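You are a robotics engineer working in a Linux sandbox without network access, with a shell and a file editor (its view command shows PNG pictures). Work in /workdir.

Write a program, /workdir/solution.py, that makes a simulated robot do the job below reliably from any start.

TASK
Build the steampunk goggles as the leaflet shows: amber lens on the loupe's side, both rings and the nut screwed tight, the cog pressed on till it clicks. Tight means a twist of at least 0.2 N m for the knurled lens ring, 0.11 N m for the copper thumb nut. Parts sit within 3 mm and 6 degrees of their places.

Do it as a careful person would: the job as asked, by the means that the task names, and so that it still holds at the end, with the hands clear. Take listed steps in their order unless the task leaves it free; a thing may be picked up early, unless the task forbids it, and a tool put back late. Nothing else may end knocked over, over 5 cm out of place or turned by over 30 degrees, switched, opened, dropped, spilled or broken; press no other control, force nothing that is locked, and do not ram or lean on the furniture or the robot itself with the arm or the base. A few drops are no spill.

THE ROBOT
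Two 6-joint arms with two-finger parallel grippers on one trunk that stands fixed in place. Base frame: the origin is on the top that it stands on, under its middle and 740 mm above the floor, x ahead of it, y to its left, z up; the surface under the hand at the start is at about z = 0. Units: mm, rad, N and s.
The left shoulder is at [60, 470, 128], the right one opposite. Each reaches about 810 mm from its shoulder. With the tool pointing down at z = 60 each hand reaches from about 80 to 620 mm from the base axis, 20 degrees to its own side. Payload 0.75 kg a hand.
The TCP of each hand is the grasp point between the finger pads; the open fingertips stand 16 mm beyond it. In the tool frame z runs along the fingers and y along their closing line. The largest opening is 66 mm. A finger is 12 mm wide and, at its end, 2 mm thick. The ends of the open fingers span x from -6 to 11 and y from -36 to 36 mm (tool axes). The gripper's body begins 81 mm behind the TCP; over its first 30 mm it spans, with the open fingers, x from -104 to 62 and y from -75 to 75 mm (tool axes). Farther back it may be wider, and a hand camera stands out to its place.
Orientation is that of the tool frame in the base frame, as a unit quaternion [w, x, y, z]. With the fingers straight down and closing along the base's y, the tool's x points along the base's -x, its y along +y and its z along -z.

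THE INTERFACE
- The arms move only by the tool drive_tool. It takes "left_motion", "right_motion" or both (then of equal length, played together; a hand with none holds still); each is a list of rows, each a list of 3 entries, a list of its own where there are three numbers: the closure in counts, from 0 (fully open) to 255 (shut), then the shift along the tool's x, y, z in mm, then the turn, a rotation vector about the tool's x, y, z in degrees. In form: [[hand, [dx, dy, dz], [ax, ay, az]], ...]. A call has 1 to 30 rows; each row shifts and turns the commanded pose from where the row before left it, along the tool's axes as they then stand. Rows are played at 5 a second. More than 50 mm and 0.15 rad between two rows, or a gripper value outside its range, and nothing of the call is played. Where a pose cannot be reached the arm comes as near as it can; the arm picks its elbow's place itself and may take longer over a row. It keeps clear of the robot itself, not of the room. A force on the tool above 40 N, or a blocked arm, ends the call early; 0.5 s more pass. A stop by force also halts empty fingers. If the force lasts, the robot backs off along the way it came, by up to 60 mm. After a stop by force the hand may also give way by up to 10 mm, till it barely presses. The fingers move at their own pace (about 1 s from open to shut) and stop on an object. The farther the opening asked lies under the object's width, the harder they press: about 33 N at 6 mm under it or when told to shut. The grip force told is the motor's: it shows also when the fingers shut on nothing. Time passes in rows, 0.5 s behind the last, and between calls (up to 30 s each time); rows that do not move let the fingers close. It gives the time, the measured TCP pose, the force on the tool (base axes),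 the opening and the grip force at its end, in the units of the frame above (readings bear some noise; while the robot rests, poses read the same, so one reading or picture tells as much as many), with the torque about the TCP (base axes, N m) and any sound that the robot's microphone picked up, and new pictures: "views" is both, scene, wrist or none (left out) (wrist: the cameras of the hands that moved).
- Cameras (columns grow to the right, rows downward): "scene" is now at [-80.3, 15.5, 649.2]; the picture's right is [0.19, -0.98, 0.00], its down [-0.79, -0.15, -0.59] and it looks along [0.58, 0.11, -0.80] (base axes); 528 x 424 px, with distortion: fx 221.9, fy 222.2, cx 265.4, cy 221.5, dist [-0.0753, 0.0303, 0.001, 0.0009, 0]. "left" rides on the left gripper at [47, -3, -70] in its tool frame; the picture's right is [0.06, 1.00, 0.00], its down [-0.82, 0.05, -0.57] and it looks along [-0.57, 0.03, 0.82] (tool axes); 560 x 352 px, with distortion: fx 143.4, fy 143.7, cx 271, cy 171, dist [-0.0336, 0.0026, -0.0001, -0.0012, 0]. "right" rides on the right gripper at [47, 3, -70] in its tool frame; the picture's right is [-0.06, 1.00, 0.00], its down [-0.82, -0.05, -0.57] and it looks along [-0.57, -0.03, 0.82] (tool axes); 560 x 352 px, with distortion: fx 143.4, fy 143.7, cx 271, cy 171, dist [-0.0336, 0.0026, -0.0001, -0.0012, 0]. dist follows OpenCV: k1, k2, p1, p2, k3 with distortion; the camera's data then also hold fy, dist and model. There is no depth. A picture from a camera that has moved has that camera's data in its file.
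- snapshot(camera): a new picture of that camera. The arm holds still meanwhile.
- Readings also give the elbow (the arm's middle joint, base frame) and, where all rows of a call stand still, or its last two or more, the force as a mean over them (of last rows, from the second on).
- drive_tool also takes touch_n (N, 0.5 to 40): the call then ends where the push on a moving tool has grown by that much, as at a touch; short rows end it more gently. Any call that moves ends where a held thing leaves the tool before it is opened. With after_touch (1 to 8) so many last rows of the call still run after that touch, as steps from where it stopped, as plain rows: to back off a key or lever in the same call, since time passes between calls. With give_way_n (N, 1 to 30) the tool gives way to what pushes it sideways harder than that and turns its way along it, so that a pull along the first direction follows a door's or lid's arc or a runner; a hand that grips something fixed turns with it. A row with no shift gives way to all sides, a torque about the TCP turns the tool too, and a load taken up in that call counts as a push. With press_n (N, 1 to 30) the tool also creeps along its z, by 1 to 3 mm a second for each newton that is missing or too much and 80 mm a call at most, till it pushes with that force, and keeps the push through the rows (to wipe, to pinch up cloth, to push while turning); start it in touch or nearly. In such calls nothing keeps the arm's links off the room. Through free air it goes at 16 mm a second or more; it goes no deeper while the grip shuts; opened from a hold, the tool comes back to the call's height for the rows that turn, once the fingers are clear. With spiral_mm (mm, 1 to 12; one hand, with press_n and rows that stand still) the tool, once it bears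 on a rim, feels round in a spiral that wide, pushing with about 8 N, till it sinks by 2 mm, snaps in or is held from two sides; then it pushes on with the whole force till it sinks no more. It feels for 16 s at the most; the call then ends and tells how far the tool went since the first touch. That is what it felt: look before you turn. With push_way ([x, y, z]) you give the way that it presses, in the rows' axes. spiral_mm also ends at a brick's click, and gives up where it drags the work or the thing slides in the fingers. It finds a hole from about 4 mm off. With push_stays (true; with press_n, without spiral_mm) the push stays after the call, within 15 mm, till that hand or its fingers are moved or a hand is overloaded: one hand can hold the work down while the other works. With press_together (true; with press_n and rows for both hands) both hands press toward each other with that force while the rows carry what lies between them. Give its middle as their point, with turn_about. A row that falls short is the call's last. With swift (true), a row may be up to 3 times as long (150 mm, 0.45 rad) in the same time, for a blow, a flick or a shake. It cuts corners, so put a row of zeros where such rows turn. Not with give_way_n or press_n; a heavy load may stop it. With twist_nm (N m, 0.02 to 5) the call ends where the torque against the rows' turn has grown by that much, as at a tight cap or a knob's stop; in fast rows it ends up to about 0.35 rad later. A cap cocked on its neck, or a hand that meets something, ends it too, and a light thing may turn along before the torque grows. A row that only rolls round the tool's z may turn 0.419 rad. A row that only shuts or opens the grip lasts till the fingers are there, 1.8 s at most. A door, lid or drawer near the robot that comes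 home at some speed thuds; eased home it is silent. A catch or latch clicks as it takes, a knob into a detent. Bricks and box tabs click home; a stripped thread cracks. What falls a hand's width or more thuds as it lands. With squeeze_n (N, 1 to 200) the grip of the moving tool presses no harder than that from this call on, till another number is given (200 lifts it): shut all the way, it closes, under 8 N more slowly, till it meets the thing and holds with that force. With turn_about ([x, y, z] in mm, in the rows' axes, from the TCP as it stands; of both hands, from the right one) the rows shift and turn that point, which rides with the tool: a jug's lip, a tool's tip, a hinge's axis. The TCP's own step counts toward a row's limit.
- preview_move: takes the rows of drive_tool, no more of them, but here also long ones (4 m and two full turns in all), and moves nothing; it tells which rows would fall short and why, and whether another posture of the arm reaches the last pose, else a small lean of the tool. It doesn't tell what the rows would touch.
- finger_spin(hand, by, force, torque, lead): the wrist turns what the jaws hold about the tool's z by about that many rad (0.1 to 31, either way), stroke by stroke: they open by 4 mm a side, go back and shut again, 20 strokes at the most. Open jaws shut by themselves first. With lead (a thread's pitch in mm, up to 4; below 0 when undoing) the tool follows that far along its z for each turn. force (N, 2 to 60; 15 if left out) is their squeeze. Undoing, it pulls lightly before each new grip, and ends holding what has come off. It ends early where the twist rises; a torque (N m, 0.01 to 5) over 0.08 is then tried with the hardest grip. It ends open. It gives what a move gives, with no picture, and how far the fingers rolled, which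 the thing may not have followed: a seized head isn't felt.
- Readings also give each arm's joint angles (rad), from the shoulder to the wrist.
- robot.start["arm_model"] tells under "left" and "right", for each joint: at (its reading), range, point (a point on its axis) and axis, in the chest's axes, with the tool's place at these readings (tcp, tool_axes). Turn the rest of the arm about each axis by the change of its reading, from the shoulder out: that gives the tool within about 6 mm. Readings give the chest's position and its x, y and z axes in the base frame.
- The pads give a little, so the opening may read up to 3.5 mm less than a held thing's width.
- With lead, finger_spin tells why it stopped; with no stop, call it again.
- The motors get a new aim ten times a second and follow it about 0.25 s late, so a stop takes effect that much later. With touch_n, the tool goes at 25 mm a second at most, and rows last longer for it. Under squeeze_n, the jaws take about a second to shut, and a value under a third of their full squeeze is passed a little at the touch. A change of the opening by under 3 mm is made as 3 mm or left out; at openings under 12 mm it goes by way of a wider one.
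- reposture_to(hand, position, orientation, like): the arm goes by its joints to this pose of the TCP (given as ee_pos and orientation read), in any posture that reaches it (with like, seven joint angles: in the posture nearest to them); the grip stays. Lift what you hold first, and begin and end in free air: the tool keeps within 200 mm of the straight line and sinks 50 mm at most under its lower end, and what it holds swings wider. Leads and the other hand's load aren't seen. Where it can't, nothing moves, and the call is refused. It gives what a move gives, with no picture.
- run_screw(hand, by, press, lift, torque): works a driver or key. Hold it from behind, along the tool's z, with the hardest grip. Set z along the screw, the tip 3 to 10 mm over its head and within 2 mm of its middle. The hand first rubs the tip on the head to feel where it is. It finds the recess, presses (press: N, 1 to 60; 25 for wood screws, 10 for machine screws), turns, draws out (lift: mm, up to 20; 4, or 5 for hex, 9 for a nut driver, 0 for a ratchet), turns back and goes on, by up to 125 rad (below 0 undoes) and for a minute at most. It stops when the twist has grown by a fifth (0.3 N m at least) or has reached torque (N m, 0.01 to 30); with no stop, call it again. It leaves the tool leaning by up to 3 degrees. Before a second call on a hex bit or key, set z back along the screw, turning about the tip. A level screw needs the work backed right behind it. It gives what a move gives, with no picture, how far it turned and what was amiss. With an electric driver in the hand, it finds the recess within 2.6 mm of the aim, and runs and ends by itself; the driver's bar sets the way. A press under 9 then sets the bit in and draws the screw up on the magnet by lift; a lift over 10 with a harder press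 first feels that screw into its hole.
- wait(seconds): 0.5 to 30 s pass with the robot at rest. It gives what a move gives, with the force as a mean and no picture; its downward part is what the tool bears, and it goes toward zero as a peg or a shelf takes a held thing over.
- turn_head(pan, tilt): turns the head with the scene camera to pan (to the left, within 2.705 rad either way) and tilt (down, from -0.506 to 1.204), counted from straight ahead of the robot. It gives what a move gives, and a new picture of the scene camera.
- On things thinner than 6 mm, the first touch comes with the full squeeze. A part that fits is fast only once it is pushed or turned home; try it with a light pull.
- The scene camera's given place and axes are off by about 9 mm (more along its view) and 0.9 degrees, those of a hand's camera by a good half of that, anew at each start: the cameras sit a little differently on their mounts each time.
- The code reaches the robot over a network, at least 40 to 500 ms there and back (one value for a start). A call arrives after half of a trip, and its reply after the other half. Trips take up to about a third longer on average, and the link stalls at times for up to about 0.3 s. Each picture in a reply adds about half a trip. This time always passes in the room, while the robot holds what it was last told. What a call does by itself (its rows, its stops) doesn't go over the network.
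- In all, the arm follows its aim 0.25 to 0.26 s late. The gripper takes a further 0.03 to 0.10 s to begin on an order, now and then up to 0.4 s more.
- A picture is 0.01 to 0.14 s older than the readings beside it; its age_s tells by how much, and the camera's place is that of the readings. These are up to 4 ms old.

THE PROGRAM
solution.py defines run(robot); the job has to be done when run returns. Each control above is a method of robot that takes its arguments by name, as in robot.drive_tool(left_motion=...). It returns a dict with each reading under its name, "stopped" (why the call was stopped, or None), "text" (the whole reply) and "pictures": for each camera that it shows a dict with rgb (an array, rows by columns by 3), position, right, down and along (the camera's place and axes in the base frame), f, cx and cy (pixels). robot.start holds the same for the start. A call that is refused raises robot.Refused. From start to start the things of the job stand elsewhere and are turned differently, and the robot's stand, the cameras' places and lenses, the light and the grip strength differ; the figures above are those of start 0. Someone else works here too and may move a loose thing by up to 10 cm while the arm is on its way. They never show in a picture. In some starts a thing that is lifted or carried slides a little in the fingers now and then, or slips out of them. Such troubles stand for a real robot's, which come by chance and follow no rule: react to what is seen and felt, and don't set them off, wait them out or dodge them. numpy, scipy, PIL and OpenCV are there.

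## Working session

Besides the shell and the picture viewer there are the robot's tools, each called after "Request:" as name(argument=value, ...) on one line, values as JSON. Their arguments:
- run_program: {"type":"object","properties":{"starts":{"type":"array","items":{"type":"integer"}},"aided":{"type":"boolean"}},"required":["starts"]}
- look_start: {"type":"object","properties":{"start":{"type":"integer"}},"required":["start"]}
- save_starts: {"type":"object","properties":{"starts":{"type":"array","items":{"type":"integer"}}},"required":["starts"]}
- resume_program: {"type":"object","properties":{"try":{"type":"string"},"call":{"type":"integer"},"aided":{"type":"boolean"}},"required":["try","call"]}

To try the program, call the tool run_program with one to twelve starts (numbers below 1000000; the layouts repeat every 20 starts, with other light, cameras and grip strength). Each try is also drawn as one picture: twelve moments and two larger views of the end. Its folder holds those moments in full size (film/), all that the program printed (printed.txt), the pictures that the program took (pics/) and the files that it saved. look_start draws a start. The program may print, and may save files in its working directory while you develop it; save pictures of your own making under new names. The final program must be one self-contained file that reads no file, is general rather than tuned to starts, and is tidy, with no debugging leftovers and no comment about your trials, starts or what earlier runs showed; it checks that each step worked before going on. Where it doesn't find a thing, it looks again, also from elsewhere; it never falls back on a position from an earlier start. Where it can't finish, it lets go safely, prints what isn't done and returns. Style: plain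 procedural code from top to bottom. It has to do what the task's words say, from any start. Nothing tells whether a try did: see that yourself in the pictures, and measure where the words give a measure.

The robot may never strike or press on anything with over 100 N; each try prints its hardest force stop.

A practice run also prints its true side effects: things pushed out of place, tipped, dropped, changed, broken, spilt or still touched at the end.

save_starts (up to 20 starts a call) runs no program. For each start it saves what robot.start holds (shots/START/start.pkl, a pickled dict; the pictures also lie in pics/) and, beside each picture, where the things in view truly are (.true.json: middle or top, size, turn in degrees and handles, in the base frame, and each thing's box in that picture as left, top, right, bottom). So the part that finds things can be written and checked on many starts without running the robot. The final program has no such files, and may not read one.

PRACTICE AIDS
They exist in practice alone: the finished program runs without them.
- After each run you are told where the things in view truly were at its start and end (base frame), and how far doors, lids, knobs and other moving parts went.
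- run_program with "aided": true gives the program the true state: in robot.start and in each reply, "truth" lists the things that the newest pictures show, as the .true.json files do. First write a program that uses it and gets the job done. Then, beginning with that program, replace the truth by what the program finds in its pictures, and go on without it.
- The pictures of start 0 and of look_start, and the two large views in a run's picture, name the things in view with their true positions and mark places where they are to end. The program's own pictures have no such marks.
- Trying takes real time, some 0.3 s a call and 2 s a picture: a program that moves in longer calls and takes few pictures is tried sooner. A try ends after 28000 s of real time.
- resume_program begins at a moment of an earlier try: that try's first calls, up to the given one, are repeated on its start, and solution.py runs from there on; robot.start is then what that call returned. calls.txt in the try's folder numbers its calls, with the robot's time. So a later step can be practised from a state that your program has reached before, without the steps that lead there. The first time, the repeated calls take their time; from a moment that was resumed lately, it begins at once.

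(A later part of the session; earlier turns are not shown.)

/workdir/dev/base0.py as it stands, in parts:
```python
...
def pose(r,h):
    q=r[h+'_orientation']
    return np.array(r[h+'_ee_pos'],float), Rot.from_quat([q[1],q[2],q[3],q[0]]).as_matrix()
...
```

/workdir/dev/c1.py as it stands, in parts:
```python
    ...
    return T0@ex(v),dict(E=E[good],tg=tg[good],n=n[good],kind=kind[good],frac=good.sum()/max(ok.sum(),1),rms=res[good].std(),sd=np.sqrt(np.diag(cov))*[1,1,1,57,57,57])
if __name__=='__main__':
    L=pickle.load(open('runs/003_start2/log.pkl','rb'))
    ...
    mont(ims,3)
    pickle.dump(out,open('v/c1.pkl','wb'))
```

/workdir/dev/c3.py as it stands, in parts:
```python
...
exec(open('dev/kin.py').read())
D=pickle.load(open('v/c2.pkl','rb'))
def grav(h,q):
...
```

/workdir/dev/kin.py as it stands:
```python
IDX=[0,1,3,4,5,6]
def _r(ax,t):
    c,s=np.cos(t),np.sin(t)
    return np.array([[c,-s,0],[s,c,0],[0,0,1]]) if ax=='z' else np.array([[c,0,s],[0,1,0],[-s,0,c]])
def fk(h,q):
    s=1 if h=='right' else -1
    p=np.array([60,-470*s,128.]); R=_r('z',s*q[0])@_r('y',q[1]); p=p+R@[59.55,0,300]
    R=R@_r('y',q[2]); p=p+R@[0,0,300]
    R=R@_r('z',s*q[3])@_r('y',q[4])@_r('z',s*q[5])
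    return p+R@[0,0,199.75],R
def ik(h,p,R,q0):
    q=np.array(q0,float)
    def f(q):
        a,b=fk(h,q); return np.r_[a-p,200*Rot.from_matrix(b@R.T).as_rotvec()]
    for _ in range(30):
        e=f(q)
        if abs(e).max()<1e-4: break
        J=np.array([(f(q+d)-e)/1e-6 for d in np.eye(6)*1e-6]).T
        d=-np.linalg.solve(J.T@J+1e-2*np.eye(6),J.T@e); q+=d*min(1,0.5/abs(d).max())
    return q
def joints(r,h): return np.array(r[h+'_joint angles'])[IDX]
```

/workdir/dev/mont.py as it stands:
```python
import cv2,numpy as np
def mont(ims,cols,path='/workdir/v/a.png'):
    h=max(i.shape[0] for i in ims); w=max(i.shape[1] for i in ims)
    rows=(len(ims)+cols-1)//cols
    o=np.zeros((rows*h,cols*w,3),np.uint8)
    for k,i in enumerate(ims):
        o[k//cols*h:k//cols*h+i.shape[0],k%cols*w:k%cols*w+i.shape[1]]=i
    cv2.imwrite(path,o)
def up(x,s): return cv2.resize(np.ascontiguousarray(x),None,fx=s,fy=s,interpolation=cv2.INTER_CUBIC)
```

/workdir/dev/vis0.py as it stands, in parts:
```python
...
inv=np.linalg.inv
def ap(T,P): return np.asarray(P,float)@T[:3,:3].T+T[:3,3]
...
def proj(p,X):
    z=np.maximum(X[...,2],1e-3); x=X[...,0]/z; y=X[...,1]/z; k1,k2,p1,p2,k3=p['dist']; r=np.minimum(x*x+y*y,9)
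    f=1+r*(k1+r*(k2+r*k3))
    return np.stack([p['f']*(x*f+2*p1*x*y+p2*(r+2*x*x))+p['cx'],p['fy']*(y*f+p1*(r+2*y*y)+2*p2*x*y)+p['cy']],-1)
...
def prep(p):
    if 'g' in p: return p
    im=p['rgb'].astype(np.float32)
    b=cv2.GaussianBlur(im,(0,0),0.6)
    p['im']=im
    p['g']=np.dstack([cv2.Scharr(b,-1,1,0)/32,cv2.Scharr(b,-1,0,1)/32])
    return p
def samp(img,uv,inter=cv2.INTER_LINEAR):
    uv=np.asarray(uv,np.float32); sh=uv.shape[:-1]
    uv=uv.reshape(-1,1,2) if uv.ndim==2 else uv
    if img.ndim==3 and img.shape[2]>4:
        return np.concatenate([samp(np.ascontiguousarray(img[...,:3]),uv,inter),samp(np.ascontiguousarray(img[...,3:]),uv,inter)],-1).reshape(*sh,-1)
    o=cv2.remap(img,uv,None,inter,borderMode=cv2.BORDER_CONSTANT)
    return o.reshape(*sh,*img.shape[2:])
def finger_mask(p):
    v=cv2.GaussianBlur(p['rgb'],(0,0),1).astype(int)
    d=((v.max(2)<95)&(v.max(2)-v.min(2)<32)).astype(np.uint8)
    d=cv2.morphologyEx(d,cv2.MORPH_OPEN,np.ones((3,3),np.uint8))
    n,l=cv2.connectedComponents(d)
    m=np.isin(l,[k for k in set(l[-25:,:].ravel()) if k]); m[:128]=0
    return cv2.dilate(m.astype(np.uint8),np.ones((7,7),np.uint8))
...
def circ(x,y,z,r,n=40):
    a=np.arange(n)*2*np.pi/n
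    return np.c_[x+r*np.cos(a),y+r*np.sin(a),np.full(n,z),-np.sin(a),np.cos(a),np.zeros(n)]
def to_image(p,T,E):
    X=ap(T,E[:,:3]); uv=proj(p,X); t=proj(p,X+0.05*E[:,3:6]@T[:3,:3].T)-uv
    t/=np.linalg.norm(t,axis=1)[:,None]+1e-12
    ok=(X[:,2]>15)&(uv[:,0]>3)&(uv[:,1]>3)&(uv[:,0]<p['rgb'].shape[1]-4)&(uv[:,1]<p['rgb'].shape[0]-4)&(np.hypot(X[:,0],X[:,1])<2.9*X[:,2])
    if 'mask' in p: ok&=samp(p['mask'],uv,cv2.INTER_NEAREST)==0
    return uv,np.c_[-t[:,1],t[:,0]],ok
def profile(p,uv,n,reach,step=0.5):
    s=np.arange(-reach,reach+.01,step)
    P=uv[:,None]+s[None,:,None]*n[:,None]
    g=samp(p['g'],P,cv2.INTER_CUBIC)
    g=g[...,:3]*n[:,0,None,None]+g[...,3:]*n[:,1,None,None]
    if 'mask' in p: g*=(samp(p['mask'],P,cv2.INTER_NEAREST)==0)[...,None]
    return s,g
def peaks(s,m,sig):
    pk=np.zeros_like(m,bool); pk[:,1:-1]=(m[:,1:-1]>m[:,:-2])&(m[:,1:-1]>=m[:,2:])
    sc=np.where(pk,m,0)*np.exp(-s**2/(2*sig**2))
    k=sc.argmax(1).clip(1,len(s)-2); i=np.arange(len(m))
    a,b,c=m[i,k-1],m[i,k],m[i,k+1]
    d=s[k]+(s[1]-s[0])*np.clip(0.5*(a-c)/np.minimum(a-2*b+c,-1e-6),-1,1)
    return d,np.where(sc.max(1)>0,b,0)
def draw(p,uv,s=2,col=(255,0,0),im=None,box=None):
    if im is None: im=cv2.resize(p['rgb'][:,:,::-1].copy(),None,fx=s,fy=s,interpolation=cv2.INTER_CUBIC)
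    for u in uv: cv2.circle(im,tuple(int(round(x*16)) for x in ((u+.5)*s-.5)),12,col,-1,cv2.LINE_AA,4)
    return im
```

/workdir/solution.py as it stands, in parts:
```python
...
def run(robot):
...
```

View /workdir/v/a.png

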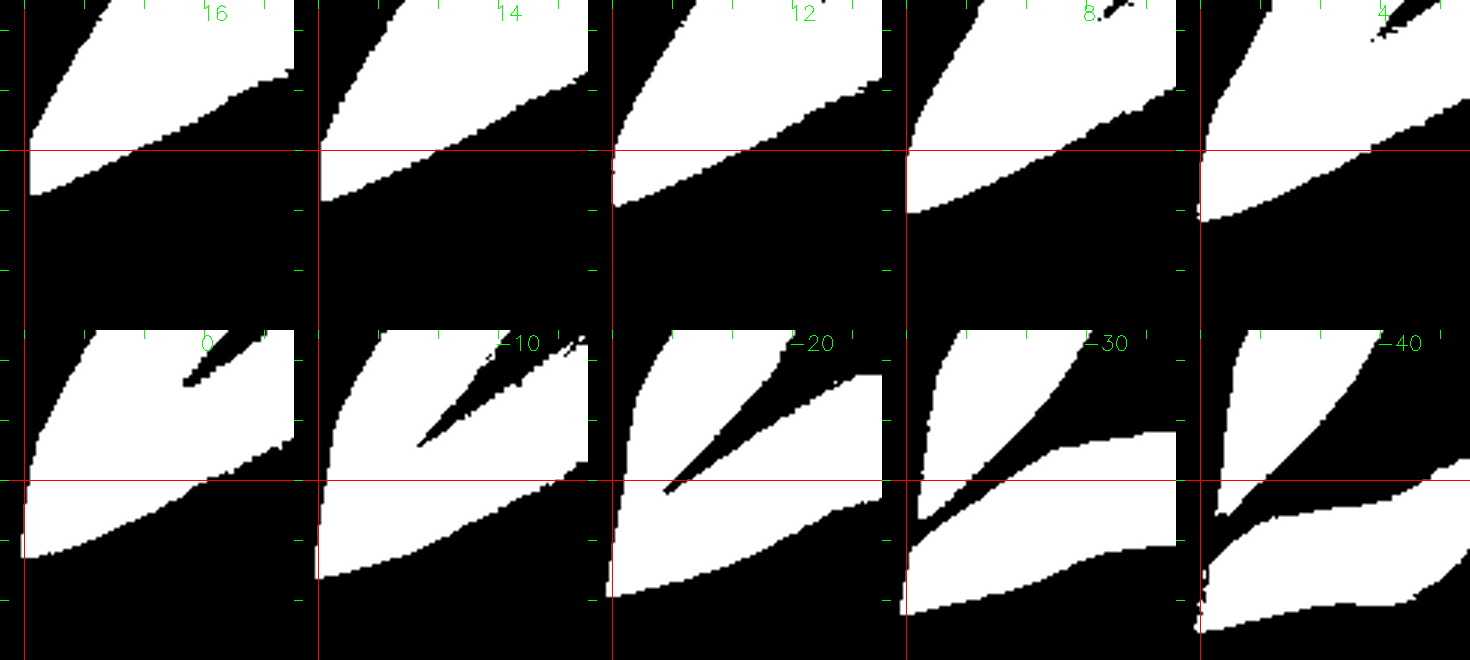

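```bash
cd /workdir; cat > dev/c6.py <<'EOF'
import sys; sys.path.insert(0,'dev')
from vis0 import *
from mont import *
mounts=pickle.load(open('v/mounts.pkl','rb'))
P=[]
for s in (2,4,9,17):
    L=pickle.load(open(f'runs/005_start{s}/log.pkl','rb'))
    for e in L[1:]:
        h=e['h']
        if (s,h) not in mounts or not e['r']['pictures']: continue
        w=e['r'][h+'_gripper_width']
        if w>12 and len(P)<400: P.append((prep(e['r']['pictures'][h]),inv(mounts[s,h]),w,(s,h)))
P=P[::2]
print(len(P))
def fit(a,b,sg,pol,sched=(14,8,4,3,2)):
    a=np.array(a,float); b=np.array(b,float); x=np.zeros(4)
    t=np.linspace(0,1,14)[:,None]
    def pts(x,w):
        A=a+[x[0],x[1],0]; B=b+[x[2],x[3],0]
        return (A+t*(B-A)+[0,w/2,0])*[1,sg,1],(B-A)*[1,sg,1]
    for reach in sched:
        M=[]
        for p,T,w,k in P:
            X,d=pts(x,w); uv,n,ok=to_image(p,T,np.c_[X,np.tile(d/np.linalg.norm(d),(len(X),1))])
            s,g=profile(p,uv,n,reach); m=(g.sum(2)*pol*sg).clip(0)
            d,st=peaks(s,m,reach); M.append((uv+d[:,None]*n,n,ok*(st>40)))
        f=lambda x:np.concatenate([((proj(p,ap(T,pts(x,w)[0]))-tg)*n).sum(1)*ok for (p,T,w,k),(tg,n,ok) in zip(P,M)])
        o=least_squares(f,x,loss='cauchy',f_scale=reach*.15); x=o.x
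    r=o.fun.reshape(len(P),-1); r=np.where(r==0,np.nan,r)
    print(sg,'A',a+[x[0],x[1],0],'B',b+[x[2],x[3],0],'mad',np.nanmedian(abs(r))*1.48,'n',np.isfinite(r).mean().round(2),'along',np.nanmedian(r,0))
    print('     per start',np.array([np.nanmedian(r[[k==kk for _,_,_,k in P]]) for kk in mounts]))
    return lambda w:pts(x,w)[0]
F=[]
for sg in (1,-1):
    F.append(fit((8,3,15),(12,17,-15),sg,-1))
    F.append(fit((-2,1,13),(-6,2,-42),sg,1))
ims=[]
for i in (0,1,12,25,40,50):
    p,T,w,k=P[i]; ims.append(draw(p,np.vstack([proj(p,ap(T,f(w))) for f in F]),2,(0,255,0))[200:,160:960])
mont(ims,2)
EOF
time python3 dev/c6.py
```

```text
75
1 A [ 8.51  1.37 15.  ] B [ 14.59  14.33 -15.  ] mad 0.7259757460376962 n 0.87 along [-0.1  -0.02  0.01  0.01  0.05  0.04  0.02  0.01  0.02 -0.02  0.03  0.06 -0.06  0.  ]
     per start [ 1.3  -0.03 -0.91  0.72  0.26 -0.01 -0.57]
1 A [-2.26  0.37 13.  ] B [-22.55   6.08 -42.  ] mad 0.5517063674801773 n 0.9 along [ 0.    0.02 -0.03  0.    0.02 -0.04  0.    0.05 -0.02 -0.01 -0.04 -0.04  0.01 -0.06]
     per start [-0.03  0.09 -0.6   0.66  0.29 -0.06 -0.73]
-1 A [ 9.55 -1.17 15.  ] B [ 15.89  11.27 -15.  ] mad 0.6341235569285721 n 0.66 along [0.2  0.24 0.16 0.09 0.14 0.13 0.01 0.01 0.08 0.09 0.1  0.1  0.22 0.19]
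     per start [-0.32  1.65  0.67  0.82  0.05  0.74 -0.33]
-1 A [-2.38  0.05 13.  ] B [-23.1    5.81 -42.  ] mad 0.4222896484158489 n 0.91 along [ 0.05 -0.02  0.02  0.04  0.02  0.02  0.    0.01  0.    0.    0.04 -0.02  0.02 -0.01]
     per start [-0.73  0.02 -0.3   0.23  0.57  0.14 -0.27]
real	0m7.203s
user	0m6.118s
sys	0m1.269s
```

View /workdir/v/a.png

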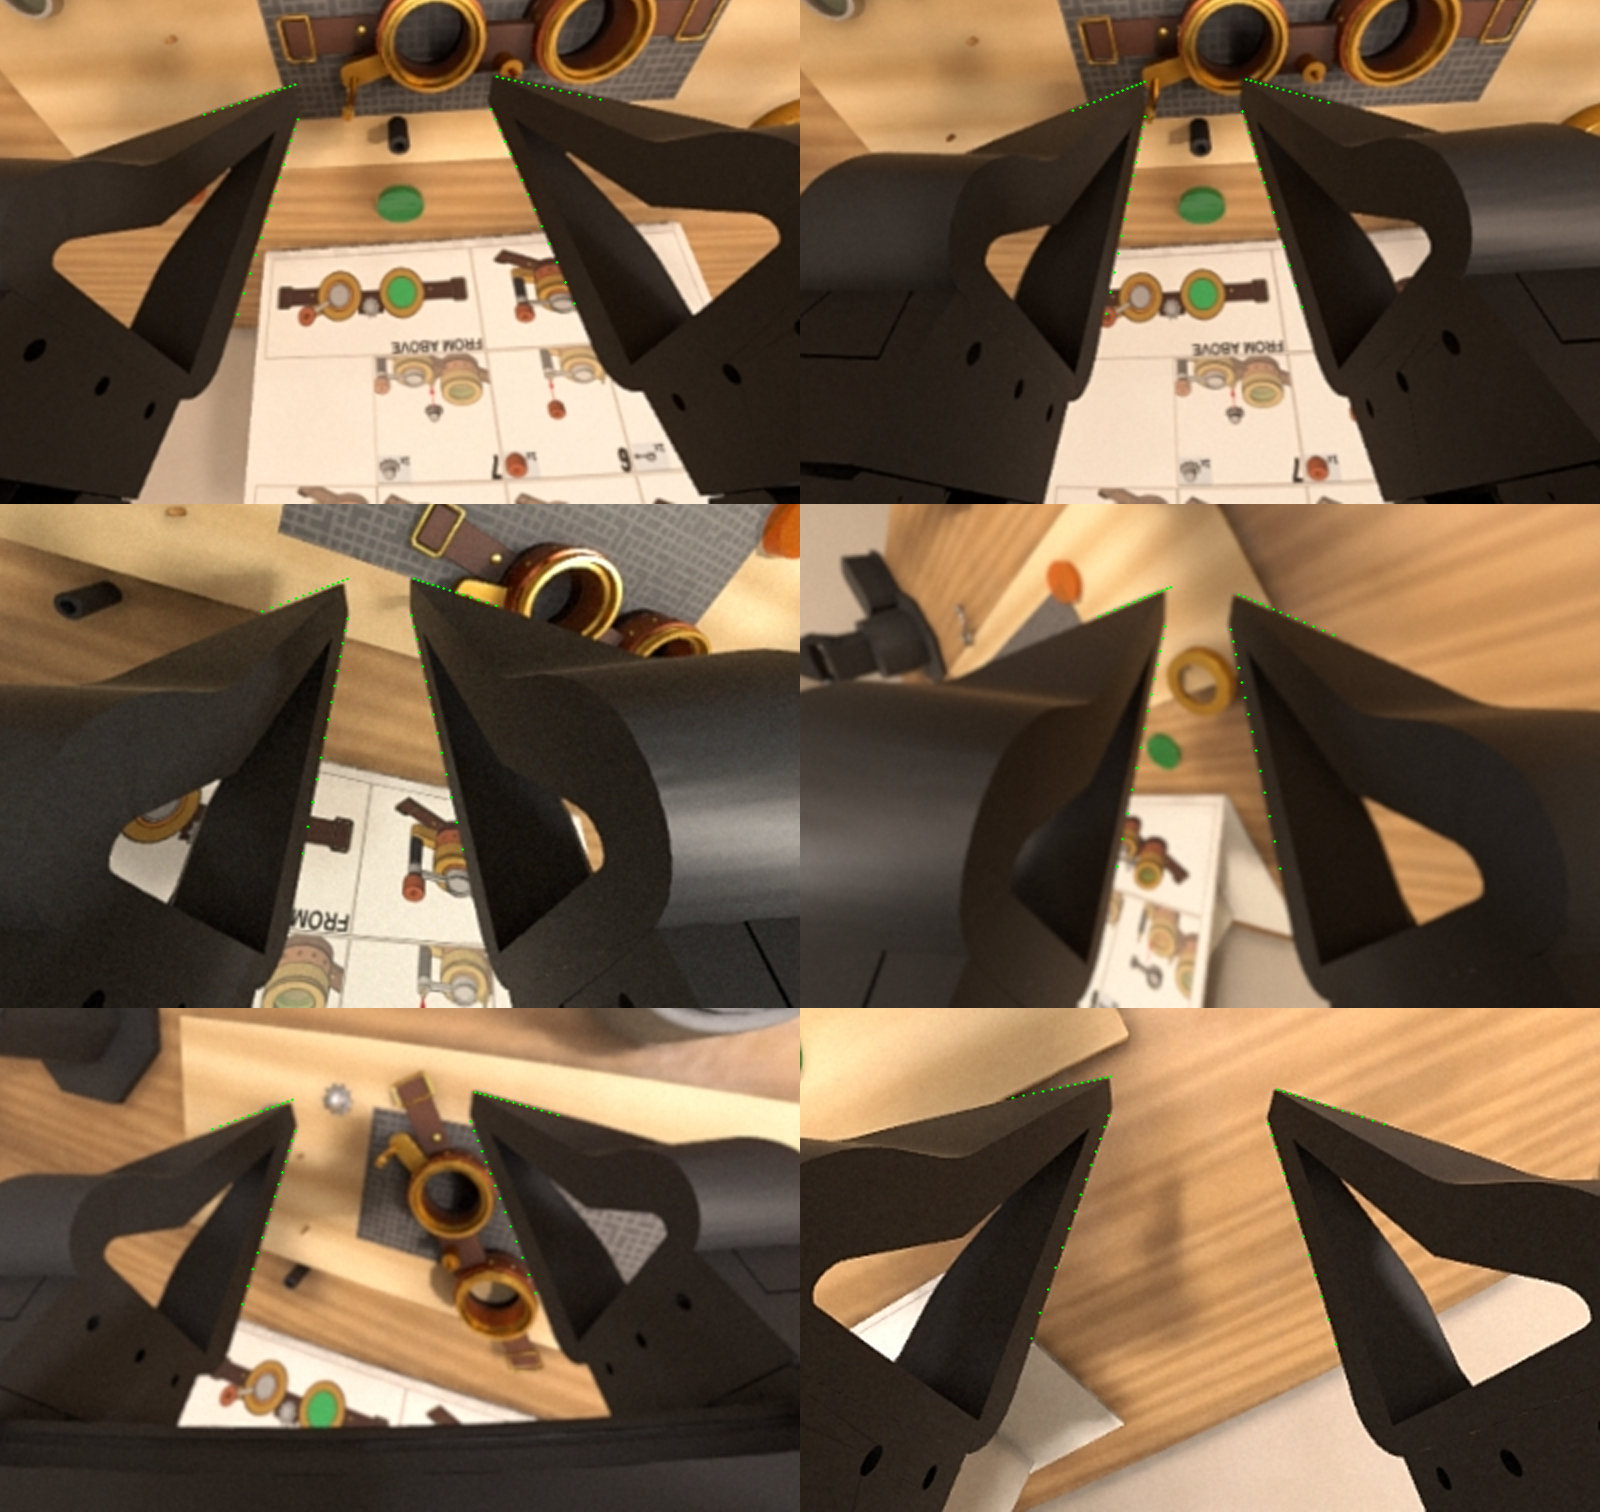

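```bash
cd /workdir; cat > dev/f1.py <<'EOF'
import sys; sys.path.insert(0,'dev')
from vis0 import *
from mont import *
V=[]
for e,T,m in pickle.load(open('v/c1.pkl','rb')):
    p=e['r']['pictures'][e['h']]; V.append((prep(p),inv(T)))
D=pickle.load(open('v/c2.pkl','rb')); L=pickle.load(open('runs/005_start2/log.pkl','rb'))
for r in D[2,'right']:
    p=L[r['i']]['r']['pictures']['right']; p['mask']=finger_mask(p); V.append((prep(p),inv(r['T'])))
def score(E,maxd=190,minn=0):
    tot=0;n=1e-9
    for p,T in V:
        if np.linalg.norm(ap(T,E[:,:3].mean(0)))>maxd: continue
        uv,nr,ok=to_image(p,T,E); g=samp(p['g'],uv); g=np.linalg.norm(g[:,:3]*nr[:,:1]+g[:,3:]*nr[:,1:],axis=1)
        tot+=(np.minimum(g,60)*ok).sum(); n+=ok.sum()
    return tot/n
def rz(cx,cy,rs,zs,n=30,maxd=190):
    return np.array([[score(circ(cx,cy,z,r,n),maxd) for r in rs] for z in zs])
def show(A,rs,zs,s=(10,10)):
    A=(A-A.min())/(A.max()-A.min()); im=cv2.applyColorMap(cv2.resize((A[::-1]*255).astype(np.uint8),None,fx=s[0],fy=s[1],interpolation=cv2.INTER_NEAREST),cv2.COLORMAP_TURBO)
    for i,r in enumerate(rs):
        if abs(r/2-round(r/2))<1e-6: cv2.putText(im,'%g'%round(r,1),(int(i*s[0]),im.shape[0]-3),0,.4,(255,255,255))
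    for i,z in enumerate(zs[::-1]):
        if abs(z/2-round(z/2))<1e-6: cv2.putText(im,'%g'%round(z,1),(0,int((i+1)*s[1])),0,.4,(255,255,255))
    return im
if __name__=='__main__':
    from scipy.optimize import minimize
    cs=[]
    for y0 in (-13,63):
        best=max((score(circ(x,y,z,r)),x,y,z,r) for x in (219,220,221) for y in np.arange(y0-3,y0+4) for z in range(30,44,2) for r in (17,18,19))
        o=minimize(lambda v:-score(circ(*v)),best[1:],method='Nelder-Mead',options=dict(initial_simplex=np.array(best[1:])+np.r_[np.zeros((1,4)),np.eye(4)*.5])); print(o.x,o.fun); cs.append(o.x)
    rs=np.arange(14,30,.25); zs=np.arange(8,46,.5)
    mont([show(rz(c[0],c[1],rs,zs),rs,zs) for c in cs],2)
EOF
time python3 dev/f1.py
```

```text
[219.81 -14.97  36.29  18.85] -41.602665413174
[219.79  64.97  36.58  18.71] -47.63148046775593
real	6m3.885s
user	6m3.439s
sys	0m0.319s
```

View /workdir/v/a.png

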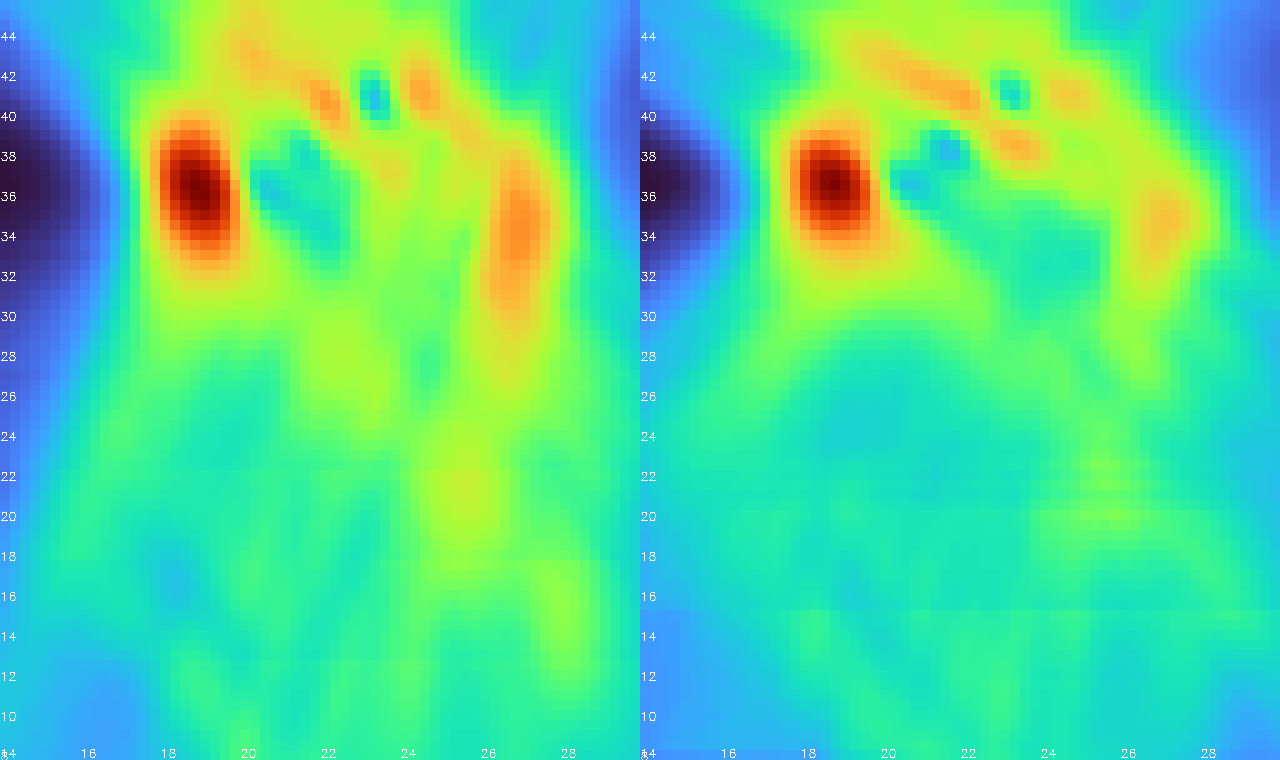

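```bash
cd /workdir; cat > dev/k2.py <<'EOF'
import sys; sys.path.insert(0,'dev')
from base0 import *
exec(open('dev/kin.py').read())
def jac(h,q):
    p,R=fk(h,q); J=[]
    for d in np.eye(6)*1e-6:
        a,b=fk(h,q+d); J.append(np.r_[(a-p)/1e-3,Rot.from_matrix(b@R.T).as_rotvec()/1e-6])
    return np.array(J).T
for f in ('004_start2','005_start4','005_start9','005_start17'):
  L=pickle.load(open(f'runs/{f}/log.pkl','rb'))
  for h in ('right','left'):
    A=[];B=[];DQ=[];Q=[];prev=None
    for e in L[1:]:
        if e['h']!=h: continue
        if 'out of reach' in e['r']['text']: break
        q=ik(h,*pose(e['r'],h),joints(e['r'],h)); qc=ik(h,e['p'],e['R'],q)
        w=np.r_[e['r'][h+'_ft_force'],e['r'][h+'_ft_torque']]
        A.append(q-qc);B.append(jac(h,q).T@w); DQ.append(qc-(prev if prev is not None else qc)); prev=qc; Q.append(q)
    if len(A)<8: continue
    A=np.array(A);B=np.array(B);DQ=np.array(DQ)
    fit=[np.polyfit(A[:,j],B[:,j],1) for j in range(6)]
    print(f,h,len(A),'K',np.array([k[0] for k in fit]).round(0),'tau0',np.array([k[1] for k in fit]),'res',np.array([np.std(B[:,j]-np.polyval(fit[j],A[:,j])) for j in range(6)]))
    for s in (1,-1):
        print('    dir',s,[(int(np.mean(A[s*DQ[:,j]>.04,j])*1000),int(np.std(A[s*DQ[:,j]>.04,j])*1000)) if (s*DQ[:,j]>.04).any() else None for j in range(6)])
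EOF
python3 dev/k2.py
```

```text
004_start2 right 52 K [  41.  -10.  238.   -1. -186.   16.] tau0 [-0.02  0.34  0.6   0.01  0.77  0.05] res [0.24 0.8  0.8  0.15 1.13 0.04]
    dir 1 [None, (-7, 4), (-11, 4), None, (-1, 0), None]
    dir -1 [None, (18, 1), (10, 5), None, (9, 0), None]
005_start4 right 29 K [ 23. -29. 226.   3. -41.   7.] tau0 [ 0.07  0.51 -0.03  0.01  0.37  0.01] res [0.34 0.48 1.2  0.16 1.59 0.06]
    dir 1 [(-3, 1), (-4, 2), (-6, 6), (-5, 4), (0, 2), (-6, 5)]
    dir -1 [(3, 2), (8, 9), (8, 3), (-4, 5), (0, 4), (7, 4)]
005_start4 left 29 K [ 26. -24. 164.  11.  55.   6.] tau0 [ 0.1   0.28 -0.09 -0.04  0.69 -0.01] res [0.38 0.45 2.03 0.15 1.55 0.08]
    dir 1 [(-2, 2), (-8, 3), (2, 8), (-4, 6), (-4, 5), (-1, 7)]
    dir -1 [(1, 1), (5, 8), (6, 7), (-3, 8), (-3, 4), (6, 5)]
005_start9 right 12 K [ 41. -31. 117.  -4. 124.  10.] tau0 [-0.11  0.44  2.02 -0.09 -0.28 -0.03] res [0.3  0.36 2.03 0.2  1.15 0.05]
    dir 1 [(-2, 2), (-3, 4), (-10, 4), (-8, 1), (5, 5), (-3, 0)]
    dir -1 [(9, 3), (9, 3), (2, 6), (-2, 4), (4, 3), (13, 4)]
005_start17 right 27 K [ 12.  -7. 209.   4.  27.  12.] tau0 [ 0.07  0.26  0.35 -0.01 -0.16  0.  ] res [0.41 0.77 1.75 0.21 1.62 0.06]
    dir 1 [(-5, 3), (1, 8), (-7, 4), (-6, 4), (1, 6), (-5, 3)]
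    dir -1 [(4, 2), (12, 6), (-1, 8), (-2, 5), (4, 2), (4, 2)]
005_start17 left 31 K [ 29. -16. 104.   9.   6.  11.] tau0 [-0.    0.32 -0.18 -0.01  0.58 -0.  ] res [0.3  0.65 2.19 0.17 1.64 0.06]
    dir 1 [(-3, 2), (-9, 6), (-2, 5), (-1, 3), (-4, 6), (-7, 5)]
    dir -1 [(2, 6), (7, 7), (11, 10), (2, 6), (-3, 5), (7, 4)]
```

```bash
mkdir -p /workdir/src; cd /workdir; cat > src/a_head.py <<'EOF'
"""Builds the steampunk goggles: lenses, rings, spacer, loupe, thumb nut and cog, in the leaflet's order.

Lengths are in mm, angles in rad. A pose is a 4 x 4 matrix in the base frame. Each arm is first calibrated against
the board with its own camera; parts are located by fitting their outlines to the edges in the pictures.
"""
from types import SimpleNamespace

import cv2
import numpy as np
from scipy.ndimage import gaussian_filter1d

HANDS = ("left", "right")
SIDE = {"left": 1.0, "right": -1.0}
UP = np.array([0.0, 0.0, 1.0])
inv, norm = np.linalg.inv, np.linalg.norm

S = SimpleNamespace()  # what is known of the robot and the table; filled by run()


class Trouble(Exception):
    """A step did not work."""


# ---------------------------------------------------------------- poses

def pose(rotation=np.eye(3), position=(0, 0, 0)):
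    T = np.eye(4)
    T[:3, :3], T[:3, 3] = rotation, position
    return T


def shift(x=0.0, y=0.0, z=0.0):
    return pose(position=(x, y, z))


def turn(x=0.0, y=0.0, z=0.0):
    return pose(cv2.Rodrigues(np.array([x, y, z], float))[0])


def twist(v):
    """Pose of six numbers: a shift and a rotation vector."""
    return shift(*v[:3]) @ turn(*v[3:6])


def rotvec(T):
    R = T[:3, :3]
    axis = np.array([R[2, 1] - R[1, 2], R[0, 2] - R[2, 0], R[1, 0] - R[0, 1]]) / 2
    sine, cosine = norm(axis), (np.trace(R) - 1) / 2
    if sine < 1e-6:
        return axis if cosine > 0 else cv2.Rodrigues(R.copy())[0].ravel()
    return axis * np.arctan2(sine, cosine) / sine


def untwist(T):
    return np.r_[T[:3, 3], rotvec(T)]


def apply(T, points):
    return np.asarray(points, float) @ T[:3, :3].T + T[:3, 3]


def heading(T):
    return np.arctan2(T[1, 0], T[0, 0])


def wrap(angle):
    return (angle + np.pi) % (2 * np.pi) - np.pi


def unit(v):
    return np.asarray(v, float) / max(norm(v), 1e-9)


def lean(T):
    """Angle of a pose's z axis from the vertical, up or down."""
    return np.arccos(min(abs(T[2, 2]), 1.0))


def hand_down(position, yaw=0.0):
    """Tool pose with the fingers straight down; at yaw 0 they close along y and the camera looks ahead."""
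    return shift(*position) @ turn(z=yaw) @ pose(np.diag([-1.0, 1.0, -1.0]))


def derivative(function, x, step=1e-5):
    here = function(x)
    return here, np.array([(function(x + d) - here) / step for d in np.eye(len(x)) * step]).T


EOF
cat > src/b_arm.py <<'EOF'
# ---------------------------------------------------------------- the arms

JOINT_LOW = np.array([-3.0, -1.7, 0.62, -3.0, -1.75, -2.95])
JOINT_HIGH = np.array([3.0, 1.2, 2.9, 3.0, 2.1, 2.95])
# Spread of what is calibrated: joint offsets, the camera's mount, the arm's foot on the table.
CALIBRATION_SPREAD = np.array([.02, .015, .015, .04, .04, .04, 5, 5, 12, .006, .006, .006, 12, 12, 4, .006, .006, .02])
FINGERTIP = 16.0  # beyond the TCP
OPEN = 66.0


def forward(hand, q):
    """Pose of the TCP as the motors read it."""
    s = -SIDE[hand]
    c, n = np.cos(q * [s, 1, 1, s, 1, s]), np.sin(q * [s, 1, 1, s, 1, s])
    about = [np.array([[c[j], 0, n[j]], [0, 1, 0], [-n[j], 0, c[j]]] if j in (1, 2, 4) else
                      [[c[j], -n[j], 0], [n[j], c[j], 0], [0, 0, 1]]) for j in range(6)]
    upper = about[0] @ about[1]
    fore = upper @ about[2]
    end = fore @ about[3] @ about[4] @ about[5]
    return pose(end, np.array([60, 470 * SIDE[hand], 128]) + upper @ [59.55, 0, 300] + fore[:, 2] * 300
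                + end[:, 2] * 199.75)


def backward(hand, T, roll=0.0):
    """Joint angles (elbow up, last joint nearest to roll) for a read pose; a pose too far gives a stretched arm."""
    s = -SIDE[hand]
    wrist = T[:3, 3] - 199.75 * T[:3, 2] - [60, 470 * SIDE[hand], 128]
    upper, bend = np.hypot(59.55, 300), np.arctan2(59.55, 300)
    elbow = np.arccos(np.clip((wrist @ wrist - upper ** 2 - 300 ** 2) / (600 * upper), -1, 1))
    raised = np.arctan2(np.hypot(*wrist[:2]), wrist[2]) - np.arctan2(300 * np.sin(elbow), upper + 300 * np.cos(elbow))
    q = np.array([s * np.arctan2(wrist[1], wrist[0]), raised - bend, elbow + bend, 0, 0, 0])
    R = forward(hand, q)[:3, :3].T @ T[:3, :3]
    q[3:] = s * np.arctan2(R[1, 2], R[0, 2]), np.arccos(np.clip(R[2, 2], -1, 1)), s * np.arctan2(R[2, 1], -R[2, 0])
    q[5] = roll + wrap(q[5] - roll)
    return q


def true_pose(hand, q, calibration=None):
    c = S.arm[hand].calibration if calibration is None else calibration
    return twist(c[12:]) @ forward(hand, q + c[:6])


def mount(hand, calibration=None):
    """Pose of the hand's camera in the tool frame."""
    c = S.arm[hand].calibration if calibration is None else calibration
    return nominal_mount(hand) @ twist(c[6:12])


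def nominal_mount(hand):
    return turn(z=-0.06 * SIDE[hand]) @ shift(47.2, 0, -70.05) @ turn(y=-0.6124) @ turn(z=np.pi / 2)


def joints_for(hand, T, roll=0.0):
    """The joint readings at which the tool truly is at T."""
    c = S.arm[hand].calibration
    return backward(hand, inv(twist(c[12:])) @ T, roll) - c[:6]


def reachable(hand, T):
    q = joints_for(hand, T)
    return bool(np.all(q > JOINT_LOW) and np.all(q < JOINT_HIGH) and q[4] > 0.25)


def joints(hand):
    w, x, y, z = unit(S.reply[hand + "_orientation"])
    half = np.arctan2(norm([x, y, z]), w)
    T = twist(np.r_[S.reply[hand + "_ee_pos"], unit([x, y, z]) * 2 * half])
    return backward(hand, T, S.reply[hand + "_joint angles"][6])


def tool(hand):
    return true_pose(hand, joints(hand))


def opening(hand):
    return S.reply[hand + "_gripper_width"]


def call(name, **arguments):
    S.reply = getattr(S.robot, name)(**arguments)
    return S.reply


def rows_through(hand, path):
    """drive_tool rows that lead the commanded pose through a path of joint angles."""
    arm, rows = S.arm[hand], []
    for q in path:
        start, span = arm.aim, q - arm.aim
        here = forward(hand, start)
        length = sum(norm(forward(hand, start + span * (k + 1) / 4)[:3, 3] - forward(hand, start + span * k / 4)[:3, 3])
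                     for k in range(4))
        angle = norm(rotvec(inv(here) @ forward(hand, start + span / 20))) * 20
        count = int(max(1, np.ceil(length / 38), np.ceil(angle / (0.3 if norm(span[:5]) < 1e-9 else 0.125))))
        for k in range(count):
            there = forward(hand, start + span * (k + 1) / count)
            step = untwist(inv(here) @ there)
            rows.append([arm.closure, step[:3].tolist(), np.degrees(step[3:]).tolist()])
            here = there
        arm.aim = q.copy()
    return rows


def drive(hand, path, **options):
    """Plays a path of joint angles. Returns why it ended early, or None."""
    rows = rows_through(hand, path)
    for first in range(0, len(rows), 30):
        reply = call("drive_tool", **{hand + "_motion": rows[first:first + 30]}, **options)
        early = reply["stopped"] or ("out of reach" if "out of reach" in reply["text"] else None)
        if early:
            S.arm[hand].aim = joints(hand)
            return early
    return None


def line_to(hand, target):
    """Joint path along which the TCP goes straight from the commanded pose to the target's joint angles."""
    start = S.arm[hand].aim
    a, b = forward(hand, start)[:3, 3], forward(hand, target)[:3, 3]
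    count = int(max(1, np.ceil(norm(b - a) / 34)))
    path = []
    for t in np.arange(1, count) / count:
        between = start + t * (target - start)
        path.append(backward(hand, pose(forward(hand, between)[:3, :3], a + t * (b - a)), between[5]))
    return path + [target]


def move(hand, T):
    """Goes straight to about T."""
    early = drive(hand, line_to(hand, joints_for(hand, T)))
    if early:
        raise Trouble(f"the {hand} hand was held up: {early}")


def miss(hand, T):
    """Shift and turn, in the base frame, from the fingertips to where they would be with the tool at T."""
    here = tool(hand)
    return apply(T, [0, 0, FINGERTIP]) - apply(here, [0, 0, FINGERTIP]), rotvec(T @ inv(here))


def nudge(hand, T, relax=True):
    """One move toward T in which each joint is led on by its friction, which is learnt from where it stops."""
    arm, before = S.arm[hand], joints(hand)
    target = joints_for(hand, T, before[5])
    way = np.sign(target - before) * (abs(target - before) > [.0005, .0006, .0008, .003, .0015, .004])
    rest = arm.lead.mean(axis=0)
    lead = np.where(way > 0, arm.lead[1], np.where(way < 0, arm.lead[0], rest))
    early = drive(hand, [target + lead] * 2 + [target + rest] * 2 * relax)
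    short = target - joints(hand)
    if not early:
        for row, sign in enumerate((-1, 1)):
            arm.lead[row] += np.where(way == sign, np.clip(0.7 * short, -0.005, 0.005), 0)
        arm.lead[1] = np.clip(arm.lead[1], arm.lead[0] + 0.002, arm.lead[0] + 0.05)
    return early


def settle(hand, T, within=0.6, tries=8):
    """Brings the tool to T in free air. Returns the distance that is left."""
    if norm(miss(hand, T)[0]) > 25 or norm(miss(hand, T)[1]) > 0.1:
        move(hand, T)
    for _ in range(tries):
        gap, angle = miss(hand, T)
        if norm(gap) < within and norm(angle) < 0.012 * max(within, 1):
            break
        early = nudge(hand, T)
        if early:
            raise Trouble(f"the {hand} hand was held up: {early}")
    return norm(miss(hand, T)[0])


def grip(hand, width, **options):
    """Sets the opening while the arm stands still."""
    S.arm[hand].closure = int(np.clip(round(255 * (1 - width / OPEN)), 0, 255))
    drive(hand, [S.arm[hand].aim] * 2, **options)


EOF
cat > dev/t1.py <<'EOF'
import sys; sys.path.insert(0,'dev')
import pickle
exec(open('src/a_head.py').read()+open('src/b_arm.py').read())
np.set_printoptions(precision=4,suppress=True)
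for h in HANDS:
    print(nominal_mount(h)[:3])
    for k in range(3):
        q=np.random.uniform([0,-.5,.7,-1,.4,-3],[1.4,.7,2.4,1,2,3]); print(abs(backward(h,forward(h,q))-q).max())
S.reply=pickle.load(open('shots/0/start.pkl','rb')); print(joints('left'),joints('right'))
EOF
python3 dev/t1.py
```

```text
[[  0.06    -0.8168  -0.5738  47.1151]
 [  0.9982   0.0491   0.0345  -2.8303]
 [  0.      -0.5748   0.8183 -70.05  ]]
4.440892098500626e-16
2.220446049250313e-16
2.7755575615628914e-16
[[ -0.06    -0.8168  -0.5738  47.1151]
 [  0.9982  -0.0491  -0.0345   2.8303]
 [  0.      -0.5748   0.8183 -70.05  ]]
6.661338147750939e-16
4.440892098500626e-16
4.440892098500626e-16
[ 0.4175 -0.0976  1.511  -0.0027  1.7469  0.415 ] [ 1.0995  0.5758  0.7344 -0.0003  1.8537  1.0914]
```

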